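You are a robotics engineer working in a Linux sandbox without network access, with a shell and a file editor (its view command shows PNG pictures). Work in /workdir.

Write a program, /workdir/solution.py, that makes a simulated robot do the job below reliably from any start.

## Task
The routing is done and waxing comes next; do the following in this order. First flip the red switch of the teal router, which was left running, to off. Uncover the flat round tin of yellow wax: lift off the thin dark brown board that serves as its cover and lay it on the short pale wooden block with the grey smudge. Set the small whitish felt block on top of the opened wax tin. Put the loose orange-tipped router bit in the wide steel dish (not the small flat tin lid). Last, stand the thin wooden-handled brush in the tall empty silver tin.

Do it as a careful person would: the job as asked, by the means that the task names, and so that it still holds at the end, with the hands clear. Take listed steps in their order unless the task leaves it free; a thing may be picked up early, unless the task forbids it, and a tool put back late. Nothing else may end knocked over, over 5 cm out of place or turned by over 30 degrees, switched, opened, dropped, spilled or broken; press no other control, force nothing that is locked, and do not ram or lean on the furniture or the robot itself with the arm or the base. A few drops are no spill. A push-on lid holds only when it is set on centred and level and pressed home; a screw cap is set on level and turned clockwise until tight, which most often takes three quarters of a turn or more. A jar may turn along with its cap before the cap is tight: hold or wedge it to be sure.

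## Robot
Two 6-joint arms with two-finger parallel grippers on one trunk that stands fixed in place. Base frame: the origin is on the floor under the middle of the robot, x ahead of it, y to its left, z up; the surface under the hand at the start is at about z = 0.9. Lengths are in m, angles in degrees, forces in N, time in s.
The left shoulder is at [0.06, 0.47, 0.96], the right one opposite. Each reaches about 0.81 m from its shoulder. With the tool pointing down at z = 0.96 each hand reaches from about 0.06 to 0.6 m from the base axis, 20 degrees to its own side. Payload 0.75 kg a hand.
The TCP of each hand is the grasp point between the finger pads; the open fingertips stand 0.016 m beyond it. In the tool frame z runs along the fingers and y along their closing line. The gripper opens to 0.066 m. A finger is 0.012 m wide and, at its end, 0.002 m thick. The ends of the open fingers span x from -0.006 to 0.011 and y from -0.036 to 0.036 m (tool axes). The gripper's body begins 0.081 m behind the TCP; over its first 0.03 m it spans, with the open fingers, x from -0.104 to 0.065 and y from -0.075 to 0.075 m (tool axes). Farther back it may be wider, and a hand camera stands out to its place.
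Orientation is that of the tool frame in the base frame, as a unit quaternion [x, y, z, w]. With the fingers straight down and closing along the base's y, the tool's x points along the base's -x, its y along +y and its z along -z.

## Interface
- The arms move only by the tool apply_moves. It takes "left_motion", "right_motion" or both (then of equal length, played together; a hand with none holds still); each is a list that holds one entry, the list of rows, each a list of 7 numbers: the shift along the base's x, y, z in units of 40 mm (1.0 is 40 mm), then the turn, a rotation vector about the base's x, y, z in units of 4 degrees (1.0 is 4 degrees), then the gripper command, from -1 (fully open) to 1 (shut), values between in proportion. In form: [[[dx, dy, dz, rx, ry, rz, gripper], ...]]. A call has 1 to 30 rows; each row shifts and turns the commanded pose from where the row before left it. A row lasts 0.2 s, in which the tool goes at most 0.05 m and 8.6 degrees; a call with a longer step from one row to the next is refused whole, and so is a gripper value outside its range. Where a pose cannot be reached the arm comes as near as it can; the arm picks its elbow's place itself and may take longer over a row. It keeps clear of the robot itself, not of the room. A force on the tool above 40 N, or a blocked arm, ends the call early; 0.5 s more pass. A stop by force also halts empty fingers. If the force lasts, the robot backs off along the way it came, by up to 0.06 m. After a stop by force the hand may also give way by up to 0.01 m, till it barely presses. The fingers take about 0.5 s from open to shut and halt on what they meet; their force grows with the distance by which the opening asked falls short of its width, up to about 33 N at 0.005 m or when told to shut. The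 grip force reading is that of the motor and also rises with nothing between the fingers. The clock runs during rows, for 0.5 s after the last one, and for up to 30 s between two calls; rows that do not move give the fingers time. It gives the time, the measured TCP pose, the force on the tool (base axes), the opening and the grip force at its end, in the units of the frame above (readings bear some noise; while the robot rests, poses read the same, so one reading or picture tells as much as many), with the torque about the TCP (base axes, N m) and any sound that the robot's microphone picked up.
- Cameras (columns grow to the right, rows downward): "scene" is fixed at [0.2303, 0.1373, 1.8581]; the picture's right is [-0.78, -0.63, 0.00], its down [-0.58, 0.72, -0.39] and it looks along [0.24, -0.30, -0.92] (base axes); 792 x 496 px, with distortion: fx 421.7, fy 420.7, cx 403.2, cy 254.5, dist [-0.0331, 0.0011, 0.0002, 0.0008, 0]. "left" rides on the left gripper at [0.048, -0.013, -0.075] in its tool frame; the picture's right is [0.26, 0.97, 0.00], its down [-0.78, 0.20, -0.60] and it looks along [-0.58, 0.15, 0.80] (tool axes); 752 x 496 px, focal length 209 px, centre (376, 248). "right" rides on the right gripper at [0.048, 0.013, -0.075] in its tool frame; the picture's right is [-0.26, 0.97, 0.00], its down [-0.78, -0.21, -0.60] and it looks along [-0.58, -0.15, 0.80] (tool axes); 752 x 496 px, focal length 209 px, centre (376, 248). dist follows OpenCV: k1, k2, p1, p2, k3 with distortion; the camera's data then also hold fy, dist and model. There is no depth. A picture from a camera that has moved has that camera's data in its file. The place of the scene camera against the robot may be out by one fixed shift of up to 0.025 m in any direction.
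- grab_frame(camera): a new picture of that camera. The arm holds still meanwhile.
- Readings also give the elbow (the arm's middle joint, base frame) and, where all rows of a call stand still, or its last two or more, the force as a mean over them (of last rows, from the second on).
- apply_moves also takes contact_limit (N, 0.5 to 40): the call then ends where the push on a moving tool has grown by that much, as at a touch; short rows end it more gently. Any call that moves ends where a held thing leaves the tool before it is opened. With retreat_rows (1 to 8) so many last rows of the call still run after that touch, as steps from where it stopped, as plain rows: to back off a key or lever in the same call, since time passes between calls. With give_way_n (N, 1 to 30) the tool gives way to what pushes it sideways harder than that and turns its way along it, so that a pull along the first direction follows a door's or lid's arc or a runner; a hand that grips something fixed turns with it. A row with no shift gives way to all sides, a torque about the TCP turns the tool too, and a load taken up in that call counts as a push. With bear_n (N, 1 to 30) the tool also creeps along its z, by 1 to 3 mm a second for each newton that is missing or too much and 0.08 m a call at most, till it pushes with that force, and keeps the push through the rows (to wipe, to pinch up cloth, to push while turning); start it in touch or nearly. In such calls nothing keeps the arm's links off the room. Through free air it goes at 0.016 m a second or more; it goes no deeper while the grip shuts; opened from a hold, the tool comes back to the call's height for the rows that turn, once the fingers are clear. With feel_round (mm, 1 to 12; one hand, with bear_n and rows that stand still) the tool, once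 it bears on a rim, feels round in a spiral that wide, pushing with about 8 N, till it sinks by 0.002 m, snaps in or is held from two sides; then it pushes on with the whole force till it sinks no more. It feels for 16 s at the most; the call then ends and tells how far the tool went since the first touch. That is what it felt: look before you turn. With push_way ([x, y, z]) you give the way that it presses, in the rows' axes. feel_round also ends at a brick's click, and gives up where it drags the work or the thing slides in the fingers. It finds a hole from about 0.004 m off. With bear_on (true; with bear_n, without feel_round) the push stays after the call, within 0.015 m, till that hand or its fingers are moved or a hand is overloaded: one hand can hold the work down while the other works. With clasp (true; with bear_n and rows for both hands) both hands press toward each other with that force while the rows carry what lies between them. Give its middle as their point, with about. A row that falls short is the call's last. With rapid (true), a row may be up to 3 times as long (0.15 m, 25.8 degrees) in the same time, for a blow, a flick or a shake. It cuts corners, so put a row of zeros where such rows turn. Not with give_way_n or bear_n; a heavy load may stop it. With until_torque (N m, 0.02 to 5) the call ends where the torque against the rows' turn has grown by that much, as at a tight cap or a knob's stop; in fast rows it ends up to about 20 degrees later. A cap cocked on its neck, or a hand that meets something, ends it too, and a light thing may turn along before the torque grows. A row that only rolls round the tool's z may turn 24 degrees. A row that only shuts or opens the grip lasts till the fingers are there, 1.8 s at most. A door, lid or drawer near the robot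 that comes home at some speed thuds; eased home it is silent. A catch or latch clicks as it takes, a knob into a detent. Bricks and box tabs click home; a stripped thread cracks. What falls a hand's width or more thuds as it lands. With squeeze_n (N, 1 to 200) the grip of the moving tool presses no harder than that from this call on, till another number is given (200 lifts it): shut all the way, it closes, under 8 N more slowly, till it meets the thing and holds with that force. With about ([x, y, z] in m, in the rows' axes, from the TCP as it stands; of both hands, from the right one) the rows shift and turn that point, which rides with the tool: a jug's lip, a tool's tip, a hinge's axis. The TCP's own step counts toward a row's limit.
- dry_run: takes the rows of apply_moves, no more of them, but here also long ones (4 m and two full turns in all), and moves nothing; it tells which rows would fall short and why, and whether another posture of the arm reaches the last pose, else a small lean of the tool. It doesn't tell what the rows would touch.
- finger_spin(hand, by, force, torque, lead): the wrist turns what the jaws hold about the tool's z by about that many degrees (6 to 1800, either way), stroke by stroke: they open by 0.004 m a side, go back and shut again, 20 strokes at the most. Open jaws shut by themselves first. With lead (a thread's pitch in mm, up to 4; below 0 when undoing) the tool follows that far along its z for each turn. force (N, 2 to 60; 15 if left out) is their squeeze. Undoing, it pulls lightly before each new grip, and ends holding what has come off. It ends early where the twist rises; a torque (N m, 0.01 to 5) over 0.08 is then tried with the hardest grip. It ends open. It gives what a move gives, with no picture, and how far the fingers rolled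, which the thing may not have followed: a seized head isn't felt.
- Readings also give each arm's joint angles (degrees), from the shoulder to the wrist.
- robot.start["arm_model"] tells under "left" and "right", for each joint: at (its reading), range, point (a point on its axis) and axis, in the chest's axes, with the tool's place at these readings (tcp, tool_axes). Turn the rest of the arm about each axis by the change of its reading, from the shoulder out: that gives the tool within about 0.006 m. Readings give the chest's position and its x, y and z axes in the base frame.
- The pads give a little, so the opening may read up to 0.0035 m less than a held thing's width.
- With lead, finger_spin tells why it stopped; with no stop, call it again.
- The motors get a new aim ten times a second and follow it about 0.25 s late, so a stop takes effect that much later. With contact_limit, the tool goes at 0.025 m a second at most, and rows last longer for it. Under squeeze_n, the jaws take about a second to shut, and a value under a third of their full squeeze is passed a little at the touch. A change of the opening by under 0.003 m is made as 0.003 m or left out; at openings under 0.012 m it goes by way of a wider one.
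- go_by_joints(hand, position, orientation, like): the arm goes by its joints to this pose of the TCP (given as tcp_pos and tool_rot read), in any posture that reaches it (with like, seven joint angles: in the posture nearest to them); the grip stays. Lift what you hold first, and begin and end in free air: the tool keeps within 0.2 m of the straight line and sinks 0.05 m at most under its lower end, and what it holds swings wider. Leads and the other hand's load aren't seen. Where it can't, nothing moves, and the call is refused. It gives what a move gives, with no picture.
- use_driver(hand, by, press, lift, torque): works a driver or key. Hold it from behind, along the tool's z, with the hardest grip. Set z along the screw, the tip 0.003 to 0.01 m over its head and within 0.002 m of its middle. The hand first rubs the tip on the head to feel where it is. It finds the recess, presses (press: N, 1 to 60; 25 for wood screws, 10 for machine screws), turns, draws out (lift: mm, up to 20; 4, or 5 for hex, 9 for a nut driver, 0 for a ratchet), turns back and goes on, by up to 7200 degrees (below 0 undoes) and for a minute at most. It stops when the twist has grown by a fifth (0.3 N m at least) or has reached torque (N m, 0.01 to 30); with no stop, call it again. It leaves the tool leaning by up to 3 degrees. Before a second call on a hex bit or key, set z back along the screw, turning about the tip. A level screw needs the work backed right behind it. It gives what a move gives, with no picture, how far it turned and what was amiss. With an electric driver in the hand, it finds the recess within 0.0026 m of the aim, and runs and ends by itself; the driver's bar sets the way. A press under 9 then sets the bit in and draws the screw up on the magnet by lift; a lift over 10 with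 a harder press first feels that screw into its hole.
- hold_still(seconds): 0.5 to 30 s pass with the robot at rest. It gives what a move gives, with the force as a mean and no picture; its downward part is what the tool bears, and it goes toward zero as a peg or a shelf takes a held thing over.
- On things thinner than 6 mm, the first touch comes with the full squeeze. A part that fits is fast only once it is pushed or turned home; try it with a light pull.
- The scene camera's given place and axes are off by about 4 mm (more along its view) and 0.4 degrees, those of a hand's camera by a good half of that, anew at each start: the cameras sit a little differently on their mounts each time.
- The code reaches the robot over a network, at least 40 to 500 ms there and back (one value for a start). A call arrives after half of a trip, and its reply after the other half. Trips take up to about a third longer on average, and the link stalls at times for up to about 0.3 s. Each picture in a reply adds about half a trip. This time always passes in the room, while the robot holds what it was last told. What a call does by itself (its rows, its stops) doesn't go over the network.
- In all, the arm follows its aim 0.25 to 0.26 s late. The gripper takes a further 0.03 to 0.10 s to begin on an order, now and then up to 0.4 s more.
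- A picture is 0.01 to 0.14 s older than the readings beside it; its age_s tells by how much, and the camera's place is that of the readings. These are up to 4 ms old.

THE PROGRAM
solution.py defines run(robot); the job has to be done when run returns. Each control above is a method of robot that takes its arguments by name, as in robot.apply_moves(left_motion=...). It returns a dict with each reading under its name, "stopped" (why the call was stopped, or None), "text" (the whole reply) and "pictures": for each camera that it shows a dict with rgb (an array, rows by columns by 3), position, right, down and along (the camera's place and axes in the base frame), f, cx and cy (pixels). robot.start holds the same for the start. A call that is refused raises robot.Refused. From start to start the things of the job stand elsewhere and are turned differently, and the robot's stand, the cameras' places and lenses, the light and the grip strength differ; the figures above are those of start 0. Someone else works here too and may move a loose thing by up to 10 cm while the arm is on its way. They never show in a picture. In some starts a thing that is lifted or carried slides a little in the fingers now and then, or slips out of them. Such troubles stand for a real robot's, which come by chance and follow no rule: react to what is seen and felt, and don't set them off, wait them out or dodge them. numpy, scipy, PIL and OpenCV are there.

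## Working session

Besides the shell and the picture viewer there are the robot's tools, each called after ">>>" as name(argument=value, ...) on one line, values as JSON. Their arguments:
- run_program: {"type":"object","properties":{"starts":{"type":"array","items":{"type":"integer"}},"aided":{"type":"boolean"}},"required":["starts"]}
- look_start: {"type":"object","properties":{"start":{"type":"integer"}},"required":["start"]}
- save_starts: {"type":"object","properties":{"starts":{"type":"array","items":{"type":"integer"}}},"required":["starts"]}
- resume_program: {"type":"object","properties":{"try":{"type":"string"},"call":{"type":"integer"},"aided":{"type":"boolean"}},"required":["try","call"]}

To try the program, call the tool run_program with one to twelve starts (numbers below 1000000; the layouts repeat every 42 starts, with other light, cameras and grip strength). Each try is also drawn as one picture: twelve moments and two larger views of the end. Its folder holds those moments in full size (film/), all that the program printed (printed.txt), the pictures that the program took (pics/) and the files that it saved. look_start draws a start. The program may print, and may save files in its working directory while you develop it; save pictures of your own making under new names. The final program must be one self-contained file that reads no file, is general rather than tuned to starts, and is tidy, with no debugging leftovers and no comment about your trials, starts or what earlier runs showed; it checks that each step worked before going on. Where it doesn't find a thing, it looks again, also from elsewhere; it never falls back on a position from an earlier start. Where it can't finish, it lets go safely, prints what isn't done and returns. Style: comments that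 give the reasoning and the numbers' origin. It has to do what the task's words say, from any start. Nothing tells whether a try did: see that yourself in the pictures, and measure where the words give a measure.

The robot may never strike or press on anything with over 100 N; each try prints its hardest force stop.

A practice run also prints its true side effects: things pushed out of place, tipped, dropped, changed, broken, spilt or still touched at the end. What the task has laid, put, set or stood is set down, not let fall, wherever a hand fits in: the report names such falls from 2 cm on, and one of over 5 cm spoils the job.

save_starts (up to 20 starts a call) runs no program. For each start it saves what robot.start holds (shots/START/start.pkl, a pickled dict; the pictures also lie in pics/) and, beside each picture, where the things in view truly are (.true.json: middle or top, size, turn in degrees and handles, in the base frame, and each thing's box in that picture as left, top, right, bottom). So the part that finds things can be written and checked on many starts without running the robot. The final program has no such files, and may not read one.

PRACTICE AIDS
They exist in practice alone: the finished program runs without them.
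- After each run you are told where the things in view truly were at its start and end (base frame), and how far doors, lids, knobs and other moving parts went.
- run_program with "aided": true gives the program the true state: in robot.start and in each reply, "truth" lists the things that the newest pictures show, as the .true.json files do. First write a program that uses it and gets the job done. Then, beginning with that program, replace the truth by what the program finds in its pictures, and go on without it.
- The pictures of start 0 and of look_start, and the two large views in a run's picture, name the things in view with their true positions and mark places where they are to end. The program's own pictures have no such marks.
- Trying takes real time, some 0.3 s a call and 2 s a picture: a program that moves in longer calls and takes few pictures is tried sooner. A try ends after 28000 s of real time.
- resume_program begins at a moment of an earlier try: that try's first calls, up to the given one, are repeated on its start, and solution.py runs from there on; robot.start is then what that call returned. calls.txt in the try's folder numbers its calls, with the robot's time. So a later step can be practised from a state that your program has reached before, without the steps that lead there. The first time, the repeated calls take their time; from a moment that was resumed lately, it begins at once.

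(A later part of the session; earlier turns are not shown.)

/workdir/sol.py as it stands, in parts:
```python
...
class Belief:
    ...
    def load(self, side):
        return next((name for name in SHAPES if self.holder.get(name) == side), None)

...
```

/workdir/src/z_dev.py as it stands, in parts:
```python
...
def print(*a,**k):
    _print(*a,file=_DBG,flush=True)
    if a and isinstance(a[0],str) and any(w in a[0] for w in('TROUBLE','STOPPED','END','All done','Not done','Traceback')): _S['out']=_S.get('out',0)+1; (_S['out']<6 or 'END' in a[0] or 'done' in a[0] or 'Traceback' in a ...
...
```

View /workdir/v/sheet.png

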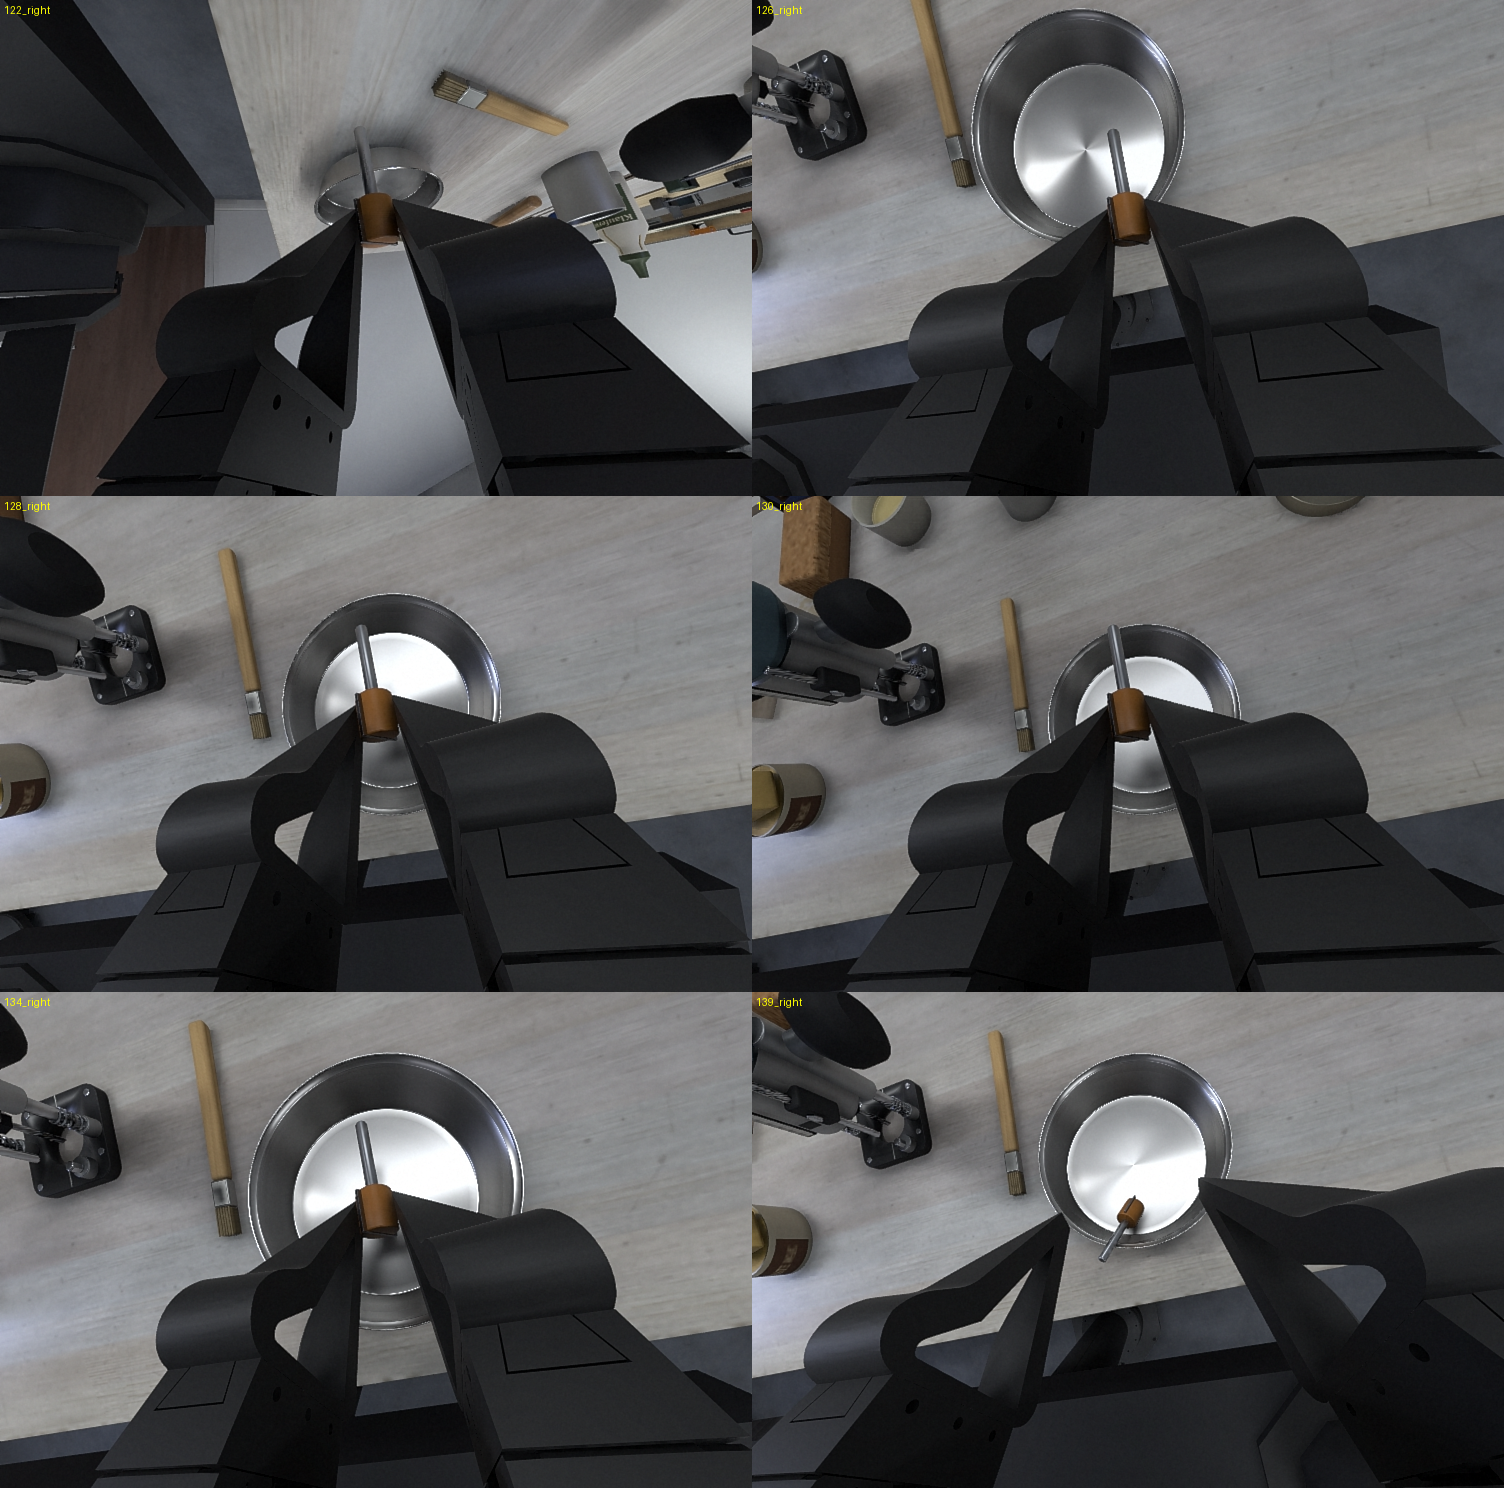

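```bash
cd /workdir && cat > solution.py <<'E'
def run(robot):
    s=robot.start
    print(s['text'][:900])
    r=robot.grab_frame(camera='right')
    for t in r.get('truth',[]):
        if 'bit' in str(t.get('name')) or 'dish' in str(t.get('name')): print(t)
E
```

```text
(no output)
```

>>> resume_program(try="023_start252", call=110, aided=true)

```text
start 252: the program ran to its end; ended at 235 s after 1 calls; force stops 0; side effects: spare bit is still touched; picture: runs/024_start252/film.png
truly, at the start (base frame, m): router switch middle [0.504, -0.05, 1.04], turned to 24.0 degrees (shut -24.0, open 24.0); walnut scrap middle [0.46, 0.14, 0.936], turned -90.0 degrees; maple offcut middle [0.661, 0.181, 0.91], turned -21.0 degrees; hard felt block middle [0.534, 0.04, 0.91], turned -141.0 degrees; open wax tin middle [0.46, 0.14, 0.915], turned -90.0 degrees; widest router bit middle [0.365, -0.176, 0.93], turned -23.0 degrees; steel parts dish middle [0.428, -0.304, 0.921], turned -176.0 degrees; glue brush middle [0.52, -0.188, 0.904], turned 176.0 degrees; brush tin middle [0.727, -0.248, 0.942], turned -32.0 degrees; glue-specked bar clamp trigger middle [0.379, 0.542, 0.917], turned to -0.0 degrees (shut 0.0, open 20.0); glue-specked bar clamp middle [0.366, 0.586, 0.917], turned -95.0 degrees; glue-specked bar clamp release lever middle [0.388, 0.579, 0.917], turned to -0.0 degrees (shut 0.0, open 10.0); blue-banded battery middle [0.55, -0.05, 1.099], turned -90.0 degrees; steel rule middle [0.46, 0.607, 0.921], turned -148.0 degrees; plunge router middle [0.55, -0.05, 1.005], turned -90.0 degrees; glue-specked bar clamp bar middle [0.5, 0.596, 0.917], slid to 0.1159 (shut 0.0, open 0.198)
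truly, at the end (base frame, m): router switch middle [0.504, -0.05, 1.03], turned to -24.0 degrees (shut -24.0, open 24.0); walnut scrap middle [0.662, 0.181, 0.926], turned -20.0 degrees; maple offcut middle [0.661, 0.181, 0.91], turned -21.0 degrees; hard felt block middle [0.461, 0.139, 0.94], turned -79.0 degrees; open wax tin middle [0.46, 0.14, 0.915], turned -90.0 degrees; widest router bit middle [0.432, -0.304, 0.941], turned -110.0 degrees; steel parts dish middle [0.428, -0.304, 0.921], turned -176.0 degrees; glue brush middle [0.52, -0.188, 0.904], turned 176.0 degrees; brush tin middle [0.727, -0.248, 0.942], turned -32.0 degrees; router bit middle [0.55, -0.05, 0.936], turned to 185767.3 degrees (shut 0.0, open 360.0); router base middle [0.549, -0.051, 0.912], slid to -0.0 (shut 0.0, open 0.014); plunge router middle [0.55, -0.05, 1.005], turned -90.0 degrees; glue-specked bar clamp middle [0.366, 0.586, 0.917], turned -95.0 degrees; wax tin lid middle [0.609, -0.525, 0.904], turned -90.0 degrees; glue-specked bar clamp release lever middle [0.388, 0.579, 0.917], turned to -0.0 degrees (shut 0.0, open 10.0); glue-specked bar clamp trigger middle [0.379, 0.542, 0.917], turned to -0.0 degrees (shut 0.0, open 20.0)
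truly, parts that move: router switch turns from -24 (shut) to 24 (open) degrees: 24 at the start, -24 to 24 on the way, -24 at the end; glue-specked bar clamp trigger turns from 0 (shut) to 20 (open) degrees: -0 at the start, -0 to -0 on the way, -0 at the end; glue-specked bar clamp release lever turns from 0 (shut) to 10 (open) degrees: -0 at the start, -0 to -0 on the way, -0 at the end; glue-specked bar clamp bar slides from 0 (shut) to 198 (open) mm: 115.9 at the start, 115.9 to 115.9 on the way, 115.9 at the end; router base slides from 0 (shut) to 14 (open) mm: -0 at the start, -0 to 2.2 on the way, -0 at the end; router bit turns from 0 (shut) to 360 (open) degrees: 185767 at the start, 185767 to 185767 on the way, 185767 at the end
t: 234.8
left_tcp_pos: [0.2693, 0.6197, 1.2058]
left_tool_rot: [-0.281, 0.956, 0.046, 0.068]
left_contact_force: [2.6, 0.9, 1.1]
left_wrist_torque: [0.04, 0.01, 0.0]
left_opening: 0.0656
left_grip_force: 0.2
left_joint angles: [-33.4, -18.7, 0.0, 81.0, -3.0, 108.7, -1.8]
left_elbow: [0.0272, 0.4479, 1.2633]
right_tcp_pos: [0.4127, -0.3098, 0.9509]
right_tool_rot: [0.946, -0.015, 0.322, 0.041]
right_contact_force: [1.9, 1.7, 6.3]
right_wrist_torque: [-0.21, 0.18, -0.24]
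right_opening: 0.016
right_grip_force: 32.6
right_joint angles: [37.5, -4.7, 0.0, 125.8, -44.1, 39.1, -110.6]
right_elbow: [0.088, -0.449, 1.264]
right joints allow a turn about the tool's z of: [280.0, -60.0]
chest position: [-0.0001, 0.0002, 0.9599]
chest axes: [[1.0, 0.0, 0.0], [0.0, 1.0, 0.0], [0.0, 0.0, 1.0]]
{'name': 'widest router bit', 'centre': [0.432, -0.304, 0.941], 'size': [0.018, 0.018, 0.06], 'yaw': -110.0, 'tilt': 76, 'foot_top_z': [0.922, 0.96]}
{'name': 'steel parts dish', 'centre': [0.428, -0.304, 0.921], 'size': [0.15, 0.146, 0.042], 'yaw': -176.0, 'tilt': 0, 'foot_top_z': [0.9, 0.942]}
{'name': 'router bit', 'centre': [0.55, -0.05, 0.936], 'moves': 'turns', 'axis': [0.0, 0.0, -1.0], 'pivot': [0.55, -0.05, 0.93], 'now': 185767.3, 'shut_open': [0.0, 360.0]}
```

>>> resume_program(try="023_start252", call=111, aided=true)

```text
start 252: the program ran to its end; ended at 236 s after 1 calls; force stops 0; side effects: none; picture: runs/025_start252/film.png
truly, at the start (base frame, m): router switch middle [0.504, -0.05, 1.04], turned to 24.0 degrees (shut -24.0, open 24.0); walnut scrap middle [0.46, 0.14, 0.936], turned -90.0 degrees; maple offcut middle [0.661, 0.181, 0.91], turned -21.0 degrees; hard felt block middle [0.534, 0.04, 0.91], turned -141.0 degrees; open wax tin middle [0.46, 0.14, 0.915], turned -90.0 degrees; widest router bit middle [0.365, -0.176, 0.93], turned -23.0 degrees; steel parts dish middle [0.428, -0.304, 0.921], turned -176.0 degrees; glue brush middle [0.52, -0.188, 0.904], turned 176.0 degrees; brush tin middle [0.727, -0.248, 0.942], turned -32.0 degrees; glue-specked bar clamp trigger middle [0.379, 0.542, 0.917], turned to -0.0 degrees (shut 0.0, open 20.0); glue-specked bar clamp middle [0.366, 0.586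, 0.917], turned -95.0 degrees; glue-specked bar clamp release lever middle [0.388, 0.579, 0.917], turned to -0.0 degrees (shut 0.0, open 10.0); blue-banded battery middle [0.55, -0.05, 1.099], turned -90.0 degrees; steel rule middle [0.46, 0.607, 0.921], turned -148.0 degrees; plunge router middle [0.55, -0.05, 1.005], turned -90.0 degrees; glue-specked bar clamp bar middle [0.5, 0.596, 0.917], slid to 0.1159 (shut 0.0, open 0.198)
truly, at the end (base frame, m): router switch middle [0.504, -0.05, 1.03], turned to -24.0 degrees (shut -24.0, open 24.0); walnut scrap middle [0.662, 0.181, 0.926], turned -20.0 degrees; maple offcut middle [0.661, 0.181, 0.91], turned -21.0 degrees; hard felt block middle [0.461, 0.139, 0.94], turned -79.0 degrees; open wax tin middle [0.46, 0.14, 0.915], turned -90.0 degrees; widest router bit middle [0.371, -0.283, 0.938], turned -15.0 degrees; steel parts dish middle [0.428, -0.304, 0.921], turned -176.0 degrees; glue brush middle [0.52, -0.188, 0.904], turned 176.0 degrees; brush tin middle [0.727, -0.248, 0.942], turned -32.0 degrees; router bit middle [0.55, -0.05, 0.936], turned to 185767.3 degrees (shut 0.0, open 360.0); router base middle [0.549, -0.051, 0.912], slid to -0.0 (shut 0.0, open 0.014); plunge router middle [0.55, -0.05, 1.005], turned -90.0 degrees; glue-specked bar clamp middle [0.366, 0.586, 0.917], turned -95.0 degrees; wax tin lid middle [0.609, -0.525, 0.904], turned -90.0 degrees; glue-specked bar clamp release lever middle [0.388, 0.579, 0.917], turned to -0.0 degrees (shut 0.0, open 10.0); glue-specked bar clamp trigger middle [0.379, 0.542, 0.917], turned to -0.0 degrees (shut 0.0, open 20.0)
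truly, parts that move: router switch turns from -24 (shut) to 24 (open) degrees: 24 at the start, -24 to 24 on the way, -24 at the end; glue-specked bar clamp trigger turns from 0 (shut) to 20 (open) degrees: -0 at the start, -0 to -0 on the way, -0 at the end; glue-specked bar clamp release lever turns from 0 (shut) to 10 (open) degrees: -0 at the start, -0 to -0 on the way, -0 at the end; glue-specked bar clamp bar slides from 0 (shut) to 198 (open) mm: 115.9 at the start, 115.9 to 115.9 on the way, 115.9 at the end; router bit turns from 0 (shut) to 360 (open) degrees: 185767 at the start, 185767 to 185767 on the way, 185767 at the end; router base slides from 0 (shut) to 14 (open) mm: -0 at the start, -0 to -0 on the way, -0 at the end
t: 236.1
left_tcp_pos: [0.2692, 0.6197, 1.2058]
left_tool_rot: [-0.281, 0.956, 0.047, 0.069]
left_contact_force: [2.5, 0.9, 1.0]
left_mean force: [2.71, 1.79, 1.52]
left_wrist_torque: [0.07, 0.03, -0.02]
left_opening: 0.0656
left_grip_force: 0.2
left_joint angles: [-33.4, -18.7, 0.0, 81.0, -3.0, 108.7, -1.8]
left_elbow: [0.027, 0.4479, 1.263]
right_tcp_pos: [0.4127, -0.3097, 0.95]
right_tool_rot: [0.946, -0.015, 0.32, 0.042]
right_contact_force: [-1.7, -2.7, 2.8]
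right_mean force: [-1.12, -1.77, 3.76]
right_wrist_torque: [0.07, -0.11, 0.18]
right_opening: 0.0461
right_grip_force: 0.1
right_joint angles: [37.5, -4.5, 0.0, 125.9, -44.1, 39.1, -110.6]
right_elbow: [0.0881, -0.448, 1.264]
right joints allow a turn about the tool's z of: [280.0, -60.0]
chest position: [-0.0001, 0.0002, 0.9599]
chest axes: [[1.0, 0.0, 0.0], [0.0, 1.0, 0.0], [0.0, 0.0, 1.0]]
{'name': 'widest router bit', 'centre': [0.371, -0.283, 0.938], 'size': [0.018, 0.018, 0.06], 'yaw': -15.0, 'tilt': 124, 'foot_top_z': [0.912, 0.964]}
{'name': 'steel parts dish', 'centre': [0.428, -0.304, 0.921], 'size': [0.15, 0.146, 0.042], 'yaw': -176.0, 'tilt': 0, 'foot_top_z': [0.9, 0.942]}
{'name': 'router bit', 'centre': [0.55, -0.05, 0.936], 'moves': 'turns', 'axis': [0.0, 0.0, -1.0], 'pivot': [0.55, -0.05, 0.93], 'now': 185767.3, 'shut_open': [0.0, 360.0]}
```

```bash
cd /workdir && cp final_v2.py solution.py && cat src/z_dev.py && cat cc.py && ls runs/022_start228 && cat d dd
```

```text
# ================= dev wrapper
import pickle, time, traceback
np.set_printoptions(precision=2, suppress=True, linewidth=220)
_TN={'router':'plunge router','board':'walnut scrap','wax tin':'open wax tin','block':'maple offcut','dish':'steel parts dish','tall tin':'brush tin','bit':'widest router bit','brush':'glue brush','felt':'hard felt block'}
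_print=print; _DBG=open('dbg.txt','w')
def print(*a,**k):
    _print(*a,file=_DBG,flush=True)
    if a and isinstance(a[0],str) and any(w in a[0] for w in('TROUBLE','STOPPED','END','All done','Not done','Traceback')): _S['out']=_S.get('out',0)+1; (_S['out']<6 or 'END' in a[0] or 'done' in a[0] or 'Traceback' in a[0]) and _print(*a)
_LOG=[]; _S={'n':0,'truth':{}, 't':0}
def _snap(B):
    d={k:copy.deepcopy(v) for k,v in B.__dict__.items() if k not in('shapes','clutter','bare','random','inland')}
    d['off']=B.shapes['router'][-1] is PADDLE_OFF; d['filled']=B.shapes['tall tin'] is FILLED_TIN
    return d
_INJECT=False; _RNG=np.random.default_rng(); _DROP={}
def _inject(kw):
    (key,(rows,)),=kw.items(); B=_S.get('B'); name=B and B.load(key.split('_')[0]); rows=np.array(rows)
    if not name or B.opening[key.split('_')[0]]<.003 or rows[0,6]<.99 or np.abs(rows[:,:6]).max()<.01: return
    _DROP.setdefault(name,int(_RNG.choice([2,2,3,3,4]))); _DROP[name]-=1
    if _DROP[name]: return
    cut=min(24,int(len(rows)*_RNG.uniform(.5,1))); rows=rows[:cut]; a=_RNG.uniform(0,6.28); kick=np.array([np.cos(a),np.sin(a),.1,0,0,0,0])*.6
    tail=np.zeros((6,7)); tail[0]=tail[1]=kick; tail[:3,6]=-1; tail[3:,6]=1; tail[2]-=kick; tail[3]-=kick
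    kw[key]=[np.vstack([rows,tail]).tolist()]; return name
class _Robot:
    def __init__(s,r): s.r=r; s.start=r.start; s.Refused=r.Refused
    def __getattr__(s,k):
        def f(**kw):
            fake=_inject(kw) if k=='apply_moves' and _INJECT else None
            r=getattr(s.r,k)(**kw)
            if fake: r['stopped']='stopped (injected): the held thing left the tool '+fake
            _S['n']+=1; _S['t']=r.get('t',_S['t'])
            if 'truth' in r: _S['truth']={x['name']:x for x in r['truth']}
            _LOG.append(('call',_S['n'],k,kw,{a:(b if a!='pictures' else {c:{u:v for u,v in p.items() if u!='rgb'} for c,p in b.items()}) for a,b in r.items()}))
            if r.get('stopped'): print('   STOPPED',_S['n'],r['stopped'][:80])
            extra=[l for l in r.get('text','').split('\n') if not l.startswith(('left','right','chest','t:','taken'))]
            extra=[l for l in extra if not l.startswith('stop')]
            if extra: print('   TEXT',_S['n'],extra)
            return r
        return f
_observe=Belief.observe
def _obs(B,camera,picture,wanted=(),everywhere=False):
    _S['B']=B; sn=_snap(B); t=time.process_time(); old={n:B.where(n) for n in B.things()}
    view,seen=_observe(B,camera,picture,wanted,everywhere)
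    _LOG.append(('obs',_S['n'],camera,sn,wanted,everywhere,seen,_snap(B)))
    o=''
    for n in SHAPES:
        if n in B.poses and (n in wanted or n in B.holder):
            m,sh=view.match(n,B.shapes[n],B.where(n)); x=_S['truth'].get(_TN[n]); mv=apart(old[n],B.where(n))*1e3 if n in old else 99
            if len(wanted)>3 and n in seen and mv<10 and n!=wanted[0] and (not x or length((B.where(n)[:3,3]-x['centre'])[:2])<.008): continue
            if len(wanted)>3 and sh<.15 and n not in B.missing: continue
            e=np.round((B.where(n)[:3,3]-x['centre']+[0,0,.105*(n=='router')])*1e3).astype(int) if x else ''
            o+=f" {n}{'' if n in seen else '?'}{'!' if n in B.missing else ''} {m:.2f}/{sh:.1f} mv{mv:.0f} e{e}"
    print(f"{_S['n']:3d} t{_S['t']:.0f} look {camera} {time.process_time()-t:.1f}s",o,'UNKNOWN %s'%[n for n in SHAPES if n not in B.poses] if len(B.things())<9 else '',flush=True)
    return view,seen
Belief.observe=_obs
_reach=Arms.reach
def _rch(A,side,tool,*a,**k):
    n=_S['n']; m=_reach(A,side,tool,*a,**k); e=step_between(tool,A.belief.where(side))
    print(f"{_S['n']:3d}   reach x{_S['n']-n} miss {m*1e3:.1f}",np.round(e[:3]*1e3,1),'F',_LOG[-1][4].get(side+'_contact_force') if _LOG[-1][0]=='call' else '')
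    return m
Arms.reach=_rch
_glide=Arms.glide
def _gl(A,side,tool,*a,**k):
    _glide(A,side,tool,*a,**k)
    if A.upward>BORNE: print(f"{_S['n']:3d}   borne {A.upward}")
Arms.glide=_gl
_jaws=Arms.set_jaws
def _jw(A,side,o):
    n=_S['n']; _jaws(A,side,o)
    if _S['n']>n and o==0: print(f"{_S['n']:3d}   shut {A.belief.opening[side]*1e3:.1f}")
Arms.set_jaws=_jw
def _desc(P,st): return 'NOWHERE' if st is NOWHERE else '%s cost %.1f az %.0f tilt %.0f q %s into %s leg %s'%(st.side,st.cost,np.arctan2(st.tool[1,2],st.tool[0,2])/DEG,np.arccos(-st.tool[2,2])/DEG,np.round(P.joints(st.side,st.tool)/DEG).astype(int),st.into,np.round(np.reshape(st.leg,(-1,3))[-1]*1e3).astype(int))
def _wrap(k):
    f=getattr(Planner,k)
    def g(P,*a,**kw):
        t=time.process_time(); _S['d']=_S.get('d',0)+1
        try: r=f(P,*a,**kw)
        finally: _S['d']-=1
        if not _S['d']:
            if k=='route': print(f"{_S['n']:3d}   route {a[0]} gap {r[1]*1e3:.0f} {time.process_time()-t:.1f}s")
            else: print(f"{_S['n']:3d} {k} {a[0] if k=='pick' else ''} {_desc(P,r)} {time.process_time()-t:.1f}s")
        return r
    setattr(Planner,k,g)
for _k in('pick','leave','flip','route','drag'): _wrap(_k)
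_tinit=Trouble.__init__
def _ti(s,*a):
    if 'stopped' not in a[0]: print(f"{_S['n']:3d} TROUBLE",*a)
    _tinit(s,*a)
Trouble.__init__=_ti
_run=run
def run(robot):
    t=time.time(); st=robot.start
    _LOG.append(('call',0,'start',{},{a:(b if a!='pictures' else {c:{u:v for u,v in p.items() if u!='rgb'} for c,p in b.items()}) for a,b in st.items()}))
    try: _run(_Robot(robot))
    except Exception: print(traceback.format_exc())
    finally:
        pickle.dump(_LOG,open('log.pkl','wb')); print('END sim %.0f real %.0f cpu %.0f'%(_S['t'],time.time()-t,time.process_time()))
import sys
from rv2 import *
R=Run(sys.argv[1]); a,b=int(sys.argv[2]),int(sys.argv[3])
for n in range(a,b+1):
    e=R.calls[n]; r=e[4]
    if e[2]=='apply_moves':
        (k,(rows,)),=e[3].items(); side=k.split('_')[0]; rows=np.array(rows)
        m=n-1
        while side+'_tcp_pos' not in R.calls[m][4]: m-=1
        prev=R.calls[m][4]
        print(n,side,len(rows),'cmd',(rows[:,:3].sum(0)*40).round(1),'got',((np.array(r[side+'_tcp_pos'])-prev[side+'_tcp_pos'])*1e3).round(1),'z %.4f'%r[side+'_tcp_pos'][2],'g',rows[-1,6].round(2),'F',r[side+'_contact_force'],'op',r[side+'_opening'],(r['stopped'] or '')[:40])
    else: print(n,e[2],e[3])
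calls.txt
dbg.txt
film
film.png
log.pkl
pics
printed.txt
solution.py
#!/bin/bash
r=$(ls -d /workdir/runs/$(printf %03d $((10#${1%.*})))_start${1#*.})
awk -v a=$2 -v b=$3 '$1+0>=a && $1+0<=b' $r/dbg.txt | grep -v " route " | cut -c1-${4:-190}
#!/bin/bash
# dd run.start a b keep-name : dbg lines with only that thing's matches
./d $1 $2 $3 400 | python3 -c "
import sys,re
for l in sys.stdin:
    for n in ['board','wax tin','block','dish','tall tin','felt','router','brush','bit']:
        if n not in '$4': l=re.sub(n+r'[?!]* [0-9./]+ mv[0-9]+ e(\[[^]]*\])? ?','',l)
    l=re.sub(r' F \[.*','',re.sub(r' +',' ',l))
    print(l.rstrip()[:150])"
```

```bash
cd /workdir && cat > gap.py <<'E'
import sys,glob,pickle,numpy as np
TN={'board':('walnut scrap',.92),'bit':('widest router bit',.912),'brush':('glue brush',.903),'felt':('hard felt block',.93)}
out={k:[] for k in TN}
for d in sorted(sum((glob.glob(g) for g in sys.argv[1].split()),[])):
    try: L=pickle.load(open(d+'/log.pkl','rb'))
    except Exception as e: continue
    calls={e[1]:e for e in L if e[0]=='call'}; obs=[e for e in L if e[0]=='obs']
    for a,b in zip(obs,obs[1:]):
        held={k:v for k,v in a[7]['holder'].items() if k in TN}
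        for name,side in held.items():
            if name in b[3]['holder'] or name in b[3]['missing']: continue
            r=calls[a[1]][4]; tr={x['name']:x for x in r.get('truth',[])}
            if TN[name][0] not in tr: continue
            foot=tr[TN[name][0]]['foot_top_z'][0]
            m=a[1]
            while side+'_tcp_pos' not in calls[m][4]: m-=1
            z0=calls[m][4][side+'_tcp_pos'][2]; F0=calls[m][4][side+'_contact_force'][2]; cmd=0; k=0
            for n in range(a[1]+1,b[1]):
                e=calls[n]
                if e[2]!='apply_moves': continue
                rows=np.array(list(e[3].values())[0][0])
                if rows[-1,6]<.99: break
                cmd+=rows[:,2].sum()*40; z=e[4][side+'_tcp_pos'][2]; F=e[4][side+'_contact_force'][2]; k+=1
            if k: out[name].append((d[5:].replace('_start','.'),(foot-TN[name][1])*1e3,cmd,(z-z0)*1e3,F0,F,k))
for k,v in out.items():
    print(k,len(v))
    for x in v: print('  %s near %.0f cmd %.1f got %.1f -> gap %.1f  F %.1f %.1f n%d'%(x[0],x[1],x[2],x[3],x[1]+x[3],x[4],x[5],x[6]))
E
python3 gap.py 'runs/022_* runs/021_* runs/020_*'
```

```text
board 29
  020.215 near 14 cmd -48.3 got -15.2 -> gap -1.2  F -9.6 14.9 n1
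  020.221 near 12 cmd -22.3 got -12.7 -> gap -0.7  F -4.1 12.2 n1
  021.222 near 13 cmd -23.0 got -14.3 -> gap -1.3  F -5.5 7.9 n1
  021.223 near 11 cmd -14.6 got -12.1 -> gap -1.1  F 5.4 8.0 n1
  021.224 near 7 cmd -37.1 got -7.7 -> gap -0.7  F 2.0 16.4 n1
  021.225 near 10 cmd -43.3 got -11.5 -> gap -1.5  F -7.4 13.4 n1
  021.226 near 8 cmd -13.3 got -11.4 -> gap -3.4  F 6.8 10.8 n1
  021.227 near 12 cmd -15.4 got -13.3 -> gap -1.3  F 6.3 9.6 n1
  021.228 near 12 cmd -32.2 got -11.9 -> gap 0.1  F -6.9 5.8 n1
  021.229 near 8 cmd -11.4 got -7.9 -> gap 0.1  F 0.8 5.7 n1
  021.230 near 6 cmd -8.3 got -7.5 -> gap -1.5  F 0.1 12.1 n1
  021.231 near 1 cmd -12.7 got -10.2 -> gap -9.2  F 6.2 7.6 n1
  021.232 near 6 cmd -19.0 got -9.4 -> gap -3.4  F -3.7 15.1 n1
  021.233 near 11 cmd -20.8 got -10.8 -> gap 0.2  F -3.0 14.5 n1
  022.215 near 11 cmd -17.4 got -11.6 -> gap -0.6  F -3.6 7.8 n2
  022.223 near 12 cmd -15.0 got -12.4 -> gap -0.4  F 6.2 9.3 n1
  022.227 near 11 cmd -13.3 got -11.2 -> gap -0.2  F 6.2 7.8 n1
  022.228 near 10 cmd -19.0 got -10.8 -> gap -0.8  F -4.2 12.7 n1
  022.229 near 4 cmd -17.7 got -8.4 -> gap -4.4  F 4.4 13.2 n2
  022.234 near 4 cmd -13.5 got -10.1 -> gap -6.1  F 6.3 11.3 n1
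  022.235 near 9 cmd 14.0 got -10.3 -> gap -1.3  F 6.3 2.3 n1
  022.236 near 2 cmd -31.9 got -7.7 -> gap -5.7  F -4.2 5.7 n2
  022.236 near 0 cmd -28.3 got -4.0 -> gap -4.0  F -1.9 7.3 n2
  022.236 near 6 cmd -19.0 got -7.9 -> gap -1.9  F 6.4 9.1 n2
  022.237 near 8 cmd -21.3 got -9.4 -> gap -1.4  F -1.1 9.6 n1
  022.237 near 5 cmd -20.4 got -9.7 -> gap -4.7  F -1.9 10.8 n1
  022.238 near 15 cmd -16.4 got -14.8 -> gap 0.2  F 6.2 6.6 n1
  022.239 near 12 cmd -15.9 got -13.1 -> gap -1.1  F 5.9 12.2 n1
  022.240 near 11 cmd -13.3 got -11.1 -> gap -0.1  F 6.0 8.1 n1
bit 26
  020.215 near 5 cmd -13.6 got -13.1 -> gap -8.1  F 6.8 8.8 n1
  020.221 near 8 cmd -14.1 got -12.3 -> gap -4.3  F 5.8 9.3 n1
  021.222 near 6 cmd -12.8 got -12.5 -> gap -6.5  F 6.2 6.7 n1
  021.223 near 8 cmd -12.1 got -8.9 -> gap -0.9  F 5.5 16.9 n1
  021.224 near 10 cmd -25.9 got -18.6 -> gap -8.6  F -4.4 7.9 n1
  021.225 near 14 cmd -14.0 got -14.8 -> gap -0.8  F 7.3 7.3 n1
  021.226 near 6 cmd -13.0 got -10.4 -> gap -4.4  F 5.6 14.8 n1
  021.227 near 7 cmd -13.4 got -12.9 -> gap -5.9  F 6.1 7.6 n1
  021.228 near 4 cmd -12.9 got -12.1 -> gap -8.1  F 7.0 7.6 n1
  021.229 near 13 cmd -13.5 got -13.2 -> gap -0.2  F 6.0 5.1 n1
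  021.230 near 9 cmd -14.2 got -13.3 -> gap -4.3  F 6.9 7.6 n1
  021.231 near 9 cmd -13.9 got -14.0 -> gap -5.0  F 4.4 6.8 n1
  021.232 near 9 cmd -13.7 got -14.1 -> gap -5.1  F 5.8 6.2 n1
  021.233 near 7 cmd -14.4 got -13.6 -> gap -6.6  F 7.4 7.5 n1
  022.215 near 5 cmd -14.5 got -13.1 -> gap -8.1  F 5.7 8.9 n1
  022.223 near 6 cmd -14.9 got -14.0 -> gap -8.0  F 6.3 7.4 n1
  022.227 near 6 cmd -13.0 got -13.3 -> gap -7.3  F 6.7 7.9 n1
  022.228 near 4 cmd -12.1 got -11.0 -> gap -7.0  F 7.6 8.1 n1
  022.229 near 10 cmd -15.5 got -15.2 -> gap -5.2  F 5.3 7.5 n1
  022.234 near 8 cmd -27.4 got -16.3 -> gap -8.3  F -2.1 7.6 n1
  022.235 near 6 cmd -14.0 got -9.9 -> gap -3.9  F 1.9 7.0 n1
  022.236 near 10 cmd -16.2 got -15.2 -> gap -5.2  F 7.2 9.9 n1
  022.237 near 3 cmd -12.0 got -11.0 -> gap -8.0  F 5.1 6.0 n1
  022.238 near 5 cmd -13.9 got -12.6 -> gap -7.6  F 5.4 8.4 n1
  022.239 near 7 cmd -12.7 got -12.9 -> gap -5.9  F 6.8 7.6 n1
  022.240 near 8 cmd -13.4 got -14.6 -> gap -6.6  F 5.2 6.9 n1
brush 31
  020.215 near 11 cmd -13.1 got -11.1 -> gap -0.1  F 4.9 5.4 n1
  020.221 near 6 cmd -11.3 got -5.7 -> gap 0.3  F 4.1 7.9 n1
  021.222 near 14 cmd -23.2 got -13.4 -> gap 0.6  F 2.0 7.7 n1
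  021.223 near 11 cmd -14.6 got -10.7 -> gap 0.3  F 6.4 8.6 n1
  021.224 near 7 cmd -10.4 got -7.0 -> gap 0.0  F 3.7 7.1 n1
  021.225 near 10 cmd -35.4 got -9.3 -> gap 0.7  F -3.5 6.0 n2
  021.226 near 10 cmd -13.4 got -10.4 -> gap -0.4  F 4.6 5.8 n1
  021.227 near 1 cmd -14.0 got -11.9 -> gap -10.9  F 6.3 8.1 n1
  021.227 near 12 cmd -36.2 got -10.8 -> gap 1.2  F -1.6 5.9 n1
  021.228 near 7 cmd -16.0 got -13.3 -> gap -6.3  F 6.7 10.3 n1
  021.229 near 9 cmd -15.1 got -12.4 -> gap -3.4  F 5.9 12.8 n1
  021.230 near 3 cmd -18.2 got -4.3 -> gap -1.3  F 5.5 12.0 n2
  021.231 near 4 cmd -11.7 got -10.5 -> gap -6.5  F 6.6 12.1 n1
  021.231 near 8 cmd -34.2 got -7.3 -> gap 0.7  F -4.9 7.2 n1
  021.232 near 10 cmd -38.8 got -8.0 -> gap 2.0  F -7.8 8.3 n1
  021.233 near 14 cmd -14.9 got -13.0 -> gap 1.0  F 5.3 6.1 n1
  022.215 near 10 cmd -11.8 got -10.1 -> gap -0.1  F 4.9 7.0 n1
  022.223 near 13 cmd -13.9 got -12.4 -> gap 0.6  F 7.8 6.6 n1
  022.227 near 7 cmd -61.8 got -7.1 -> gap -0.1  F -7.3 13.7 n3
  022.228 near 9 cmd -33.2 got -14.1 -> gap -5.1  F -3.7 13.5 n1
  022.228 near 7 cmd -12.5 got -7.0 -> gap -0.0  F 5.5 7.1 n1
  022.229 near 9 cmd -12.1 got -13.4 -> gap -4.4  F 5.5 9.6 n2
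  022.229 near 13 cmd -23.8 got -12.2 -> gap 0.8  F 0.1 7.5 n1
  022.234 near 11 cmd -11.4 got -10.8 -> gap 0.2  F 5.0 5.1 n1
  022.235 near 10 cmd -26.8 got -9.7 -> gap 0.3  F -1.7 4.0 n2
  022.236 near 11 cmd -13.6 got -10.7 -> gap 0.3  F 4.8 8.1 n1
  022.237 near 9 cmd -12.4 got -9.3 -> gap -0.3  F 4.0 6.7 n1
  022.238 near 9 cmd -12.5 got -8.3 -> gap 0.7  F 5.8 6.3 n1
  022.239 near 9 cmd -11.6 got -8.3 -> gap 0.7  F 5.2 6.7 n1
  022.240 near -3 cmd -12.4 got -9.8 -> gap -12.8  F 5.8 9.5 n1
  022.240 near 11 cmd -13.3 got -10.4 -> gap 0.6  F 5.5 6.6 n1
felt 26
  020.215 near 6 cmd -17.6 got -6.8 -> gap -0.8  F 7.4 16.2 n2
  020.221 near 12 cmd -14.5 got -12.3 -> gap -0.3  F 7.0 7.0 n1
  021.222 near 12 cmd -14.3 got -12.5 -> gap -0.5  F 8.1 8.4 n1
  021.223 near 12 cmd -14.6 got -12.5 -> gap -0.5  F 7.1 15.4 n1
  021.224 near 7 cmd -10.6 got -7.3 -> gap -0.3  F 6.2 14.5 n1
  021.225 near 12 cmd -14.8 got -12.7 -> gap -0.7  F 6.2 10.7 n1
  021.226 near 10 cmd -12.7 got -10.0 -> gap -0.0  F 6.2 13.6 n1
  021.227 near 10 cmd -12.7 got -10.0 -> gap -0.0  F 6.7 8.1 n1
  021.228 near 10 cmd -14.4 got -10.4 -> gap -0.4  F 6.9 8.7 n1
  021.229 near 11 cmd -13.1 got -10.8 -> gap 0.2  F 6.6 7.9 n1
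  021.230 near 10 cmd -13.4 got -10.2 -> gap -0.2  F 5.8 16.1 n1
  021.231 near 14 cmd -16.5 got -14.1 -> gap -0.1  F 7.6 13.9 n1
  021.232 near 8 cmd -12.7 got -9.0 -> gap -1.0  F 6.8 14.4 n1
  021.233 near 9 cmd -11.6 got -8.7 -> gap 0.3  F 6.9 16.0 n1
  022.215 near 11 cmd -14.0 got -12.1 -> gap -1.1  F 7.4 9.1 n1
  022.223 near 12 cmd -11.9 got -12.1 -> gap -0.1  F 7.2 9.0 n2
  022.227 near 6 cmd -21.2 got -8.7 -> gap -2.7  F 7.3 10.4 n3
  022.228 near 11 cmd -13.6 got -11.1 -> gap -0.1  F 5.1 7.9 n1
  022.229 near 7 cmd -19.6 got -8.2 -> gap -1.2  F 6.4 13.3 n2
  022.234 near 8 cmd -9.5 got -8.9 -> gap -0.9  F 6.2 3.8 n2
  022.235 near 8 cmd -13.0 got -8.6 -> gap -0.6  F 6.6 12.5 n1
  022.236 near 11 cmd -13.3 got -10.8 -> gap 0.2  F 6.3 8.2 n1
  022.237 near 8 cmd -12.9 got -7.8 -> gap 0.2  F 6.2 11.2 n1
  022.238 near 6 cmd -19.3 got -7.2 -> gap -1.2  F 6.7 12.9 n2
  022.239 near 9 cmd -14.4 got -10.4 -> gap -1.4  F 7.0 12.7 n1
  022.240 near 10 cmd -10.7 got -10.5 -> gap -0.5  F 6.1 9.7 n2
```

```bash
cd /workdir && cat runs/023_start252/pics/134_right.json; echo; cat runs/023_start252/pics/143_scene.json; echo; cat rv2.py; cat sr.py
```

```text
{"position": [0.4059, -0.3148, 1.0544], "right": [-0.265, -0.9605, -0.0852], "down": [-0.9636, 0.2668, -0.011], "along": [0.0333, 0.0791, -0.9963], "f": 209.4, "cx": 376.0, "cy": 248.0, "age_s": 0.048}
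{"position": [0.37, -0.0345, 1.9909], "right": [-0.3288, -0.9444, 0.0], "down": [-0.9351, 0.3255, -0.1397], "along": [0.132, -0.0459, -0.9902], "f": 472.5, "cx": 403.2, "cy": 254.5, "fy": 471.4, "dist": [-0.0331, 0.0011, 0.0002, 0.0008, 0], "model": "radial", "age_s": 0.07}
"""rv2.py run n1,n2,.. [redo] [crop name] : draw belief after those looks"""
import sys,pickle,glob,json,time
from sol import *
from PIL import Image
np.set_printoptions(precision=2,suppress=True,linewidth=220)
TN={'router':'plunge router','board':'walnut scrap','wax tin':'open wax tin','block':'maple offcut','dish':'steel parts dish','tall tin':'brush tin','bit':'widest router bit','brush':'glue brush','felt':'hard felt block'}
def rundir(r): return r if '/' in r else glob.glob('runs/%03d_start%s'%(int(r.split('.')[0]),r.split('.')[1]))[0]
class Run:
    def __init__(s,r):
        s.dir=rundir(r); s.log=pickle.load(open(s.dir+'/log.pkl','rb'))
        s.calls={e[1]:e for e in s.log if e[0]=='call'}; s.obs={e[1]:e for e in s.log if e[0]=='obs'}
        s.files=dict(zip([n for n,e in s.calls.items() if e[2]=='grab_frame'],[f for f in sorted(glob.glob(s.dir+'/pics/*.png'),key=lambda f:int(f.split('/')[-1].split('_')[0])) if '/000_' not in f]))
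    def pic(s,n):
        (c,p),=s.calls[n][4]['pictures'].items(); p=dict(p); p['rgb']=np.array(Image.open(s.files[n]).convert('RGB')); return p
    def truth(s,n): return {x['name']:x for x in s.calls[n][4].get('truth',[])}
    def belief(s,n,after=True):
        B=Belief(s.calls[0][4]); d=copy.deepcopy(s.obs[n][7 if after else 3]); off=d.pop('off'); B.__dict__.update(d)
        B.__dict__.setdefault('bench_colour',{})
        if d.get('filled'): B.shapes['tall tin']=FILLED_TIN
        if off: B.shapes['router'][-1]=PADDLE_OFF
        return B
    def view(s,n,redo=False):
        _,_,cam,_,wanted,ev,seen,_=s.obs[n]; p=s.pic(n); B=s.belief(n,not redo)
        if redo: v,seen=B.observe(cam,p,wanted,ev)
        else: c=cam if cam=='scene' else cam+' camera'; v=View(p,c,B.where(c),B.blockers(c))
        return B,v,p,seen
def draw(B,view,pic,seen=(),sc=1,gain=1):
    im=cv2.resize(np.ascontiguousarray(np.clip(255*(pic['rgb'][:,:,::-1]/255.)**(1/gain),0,255).astype(np.uint8)),None,fx=sc,fy=sc,interpolation=cv2.INTER_CUBIC)
    for n in B.things():
        P,T,sh=view.outline(n,B.shapes[n],B.where(n))
        col=(0,0,255) if n in B.missing else (0,255,0) if n in seen else (0,255,255)
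        for q in view.pixels(place(B.where(n),P))*sc: cv2.circle(im,(int(q[0]),int(q[1])),1 if sc>1 else 0,col,-1)
    return im
if __name__=='__main__':
    ims=[]; redo='redo' in sys.argv; crop=sys.argv[sys.argv.index('crop')+1] if 'crop' in sys.argv else None
    for a in sys.argv[1].split('+'):
        r,ns=a.split(':'); R=Run(r)
        for n in map(int,ns.split(',')):
            B,v,p,seen=R.view(n,redo); sc=2 if crop else 1; im=draw(B,v,p,seen,sc,1.3)
            if crop:
                pt=place(B.where('router'),np.array([[-.045,0,.135]])) if crop=='switch' else B.where(crop)[None,:3,3]
                c=np.clip(v.pixels(pt)[0]*sc,200,v.size*sc-200).astype(int); im=im[c[1]-200:c[1]+200,c[0]-200:c[0]+200].copy()
            else: im=cv2.resize(im,(640,int(640*im.shape[0]/im.shape[1])),interpolation=cv2.INTER_AREA); im=cv2.copyMakeBorder(im,0,423-im.shape[0],0,0,0)
            cv2.putText(im,f'{r}:{n}',(4,16),0,.55,(255,255,255),1); ims.append(im)
    nc=min(len(ims),3 if crop else 2)
    while len(ims)%nc: ims.append(ims[0]*0)
    cv2.imwrite('v/a.png',np.vstack([np.hstack(ims[i:i+nc]) for i in range(0,len(ims),nc)]))
"""sr.py glob names [-v]: replay carries; errors of (load - destination) old/new"""
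import sys
from rv2 import *
names=sys.argv[2].split(','); verbose='-v' in sys.argv; tot={}
def err(B,T,name):
    d=DESTINATION[name]
    if TN[name] not in T or TN[d] not in T: return None
    e=(B.where(name)-B.where(d))[:3,3]-(np.array(T[TN[name]]['centre'])-T[TN[d]]['centre'])
    return e*1e3
for d in sorted(sum([glob.glob('runs/'+g) for g in sys.argv[1].split(',')],[])):
    try: R=Run(d)
    except Exception: continue
    B=None; last=None
    for n in sorted(R.calls):
        e=R.calls[n]
        if n not in R.obs:
            if B is not None and e[2]=='apply_moves': B.read(e[4])
            continue
        held=[k for k in R.obs[n][3]['holder'] if k in names]
        if not held: B=None; continue
        name=held[0]
        if B is None or name not in B.holder:
            B=R.belief(n,False); B.__dict__.setdefault('refuted',[])
        _,_,cam,_,wanted,ev,oseen,_=R.obs[n]
        v,seen=B.observe(cam,R.pic(n),wanted,ev); O=R.belief(n); T=R.truth(n); dest=DESTINATION[name]
        eo,en=err(O,T,name),err(B,T,name)
        if eo is None: continue
        near=length((B.where(name)-B.where(dest))[:2,3])<.06 and dest in wanted
        if near: tot.setdefault(name,[]).append((length(eo[:2]),length(en[:2]),eo[2],en[2]))
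        if verbose or near and (max(length(eo[:2]),length(en[:2]))>9 or dest in B.missing):
            print(d[5:],n,cam,name,'old',eo.round(),'new',en.round(),[(k,k in seen,k in B.missing,np.round(v.match(k,B.shapes[k],B.where(k)),2).tolist()) for k in(name,dest)],flush=True)
for k,v in tot.items():
    v=np.abs(v); print(k,len(v),'xy old',np.percentile(v[:,0],[50,75,90,97,100]).round(1),'new',np.percentile(v[:,1],[50,75,90,97,100]).round(1),'z old',np.percentile(v[:,2],[50,90,100]).round(1),'new',np.percentile(v[:,3],[50,90,100]).round(1))
```

>>> save_starts(starts=[252])

```text
shots/252: start.pkl, pics/000_scene.true.json, pics/000_right.true.json, pics/000_left.true.json
```

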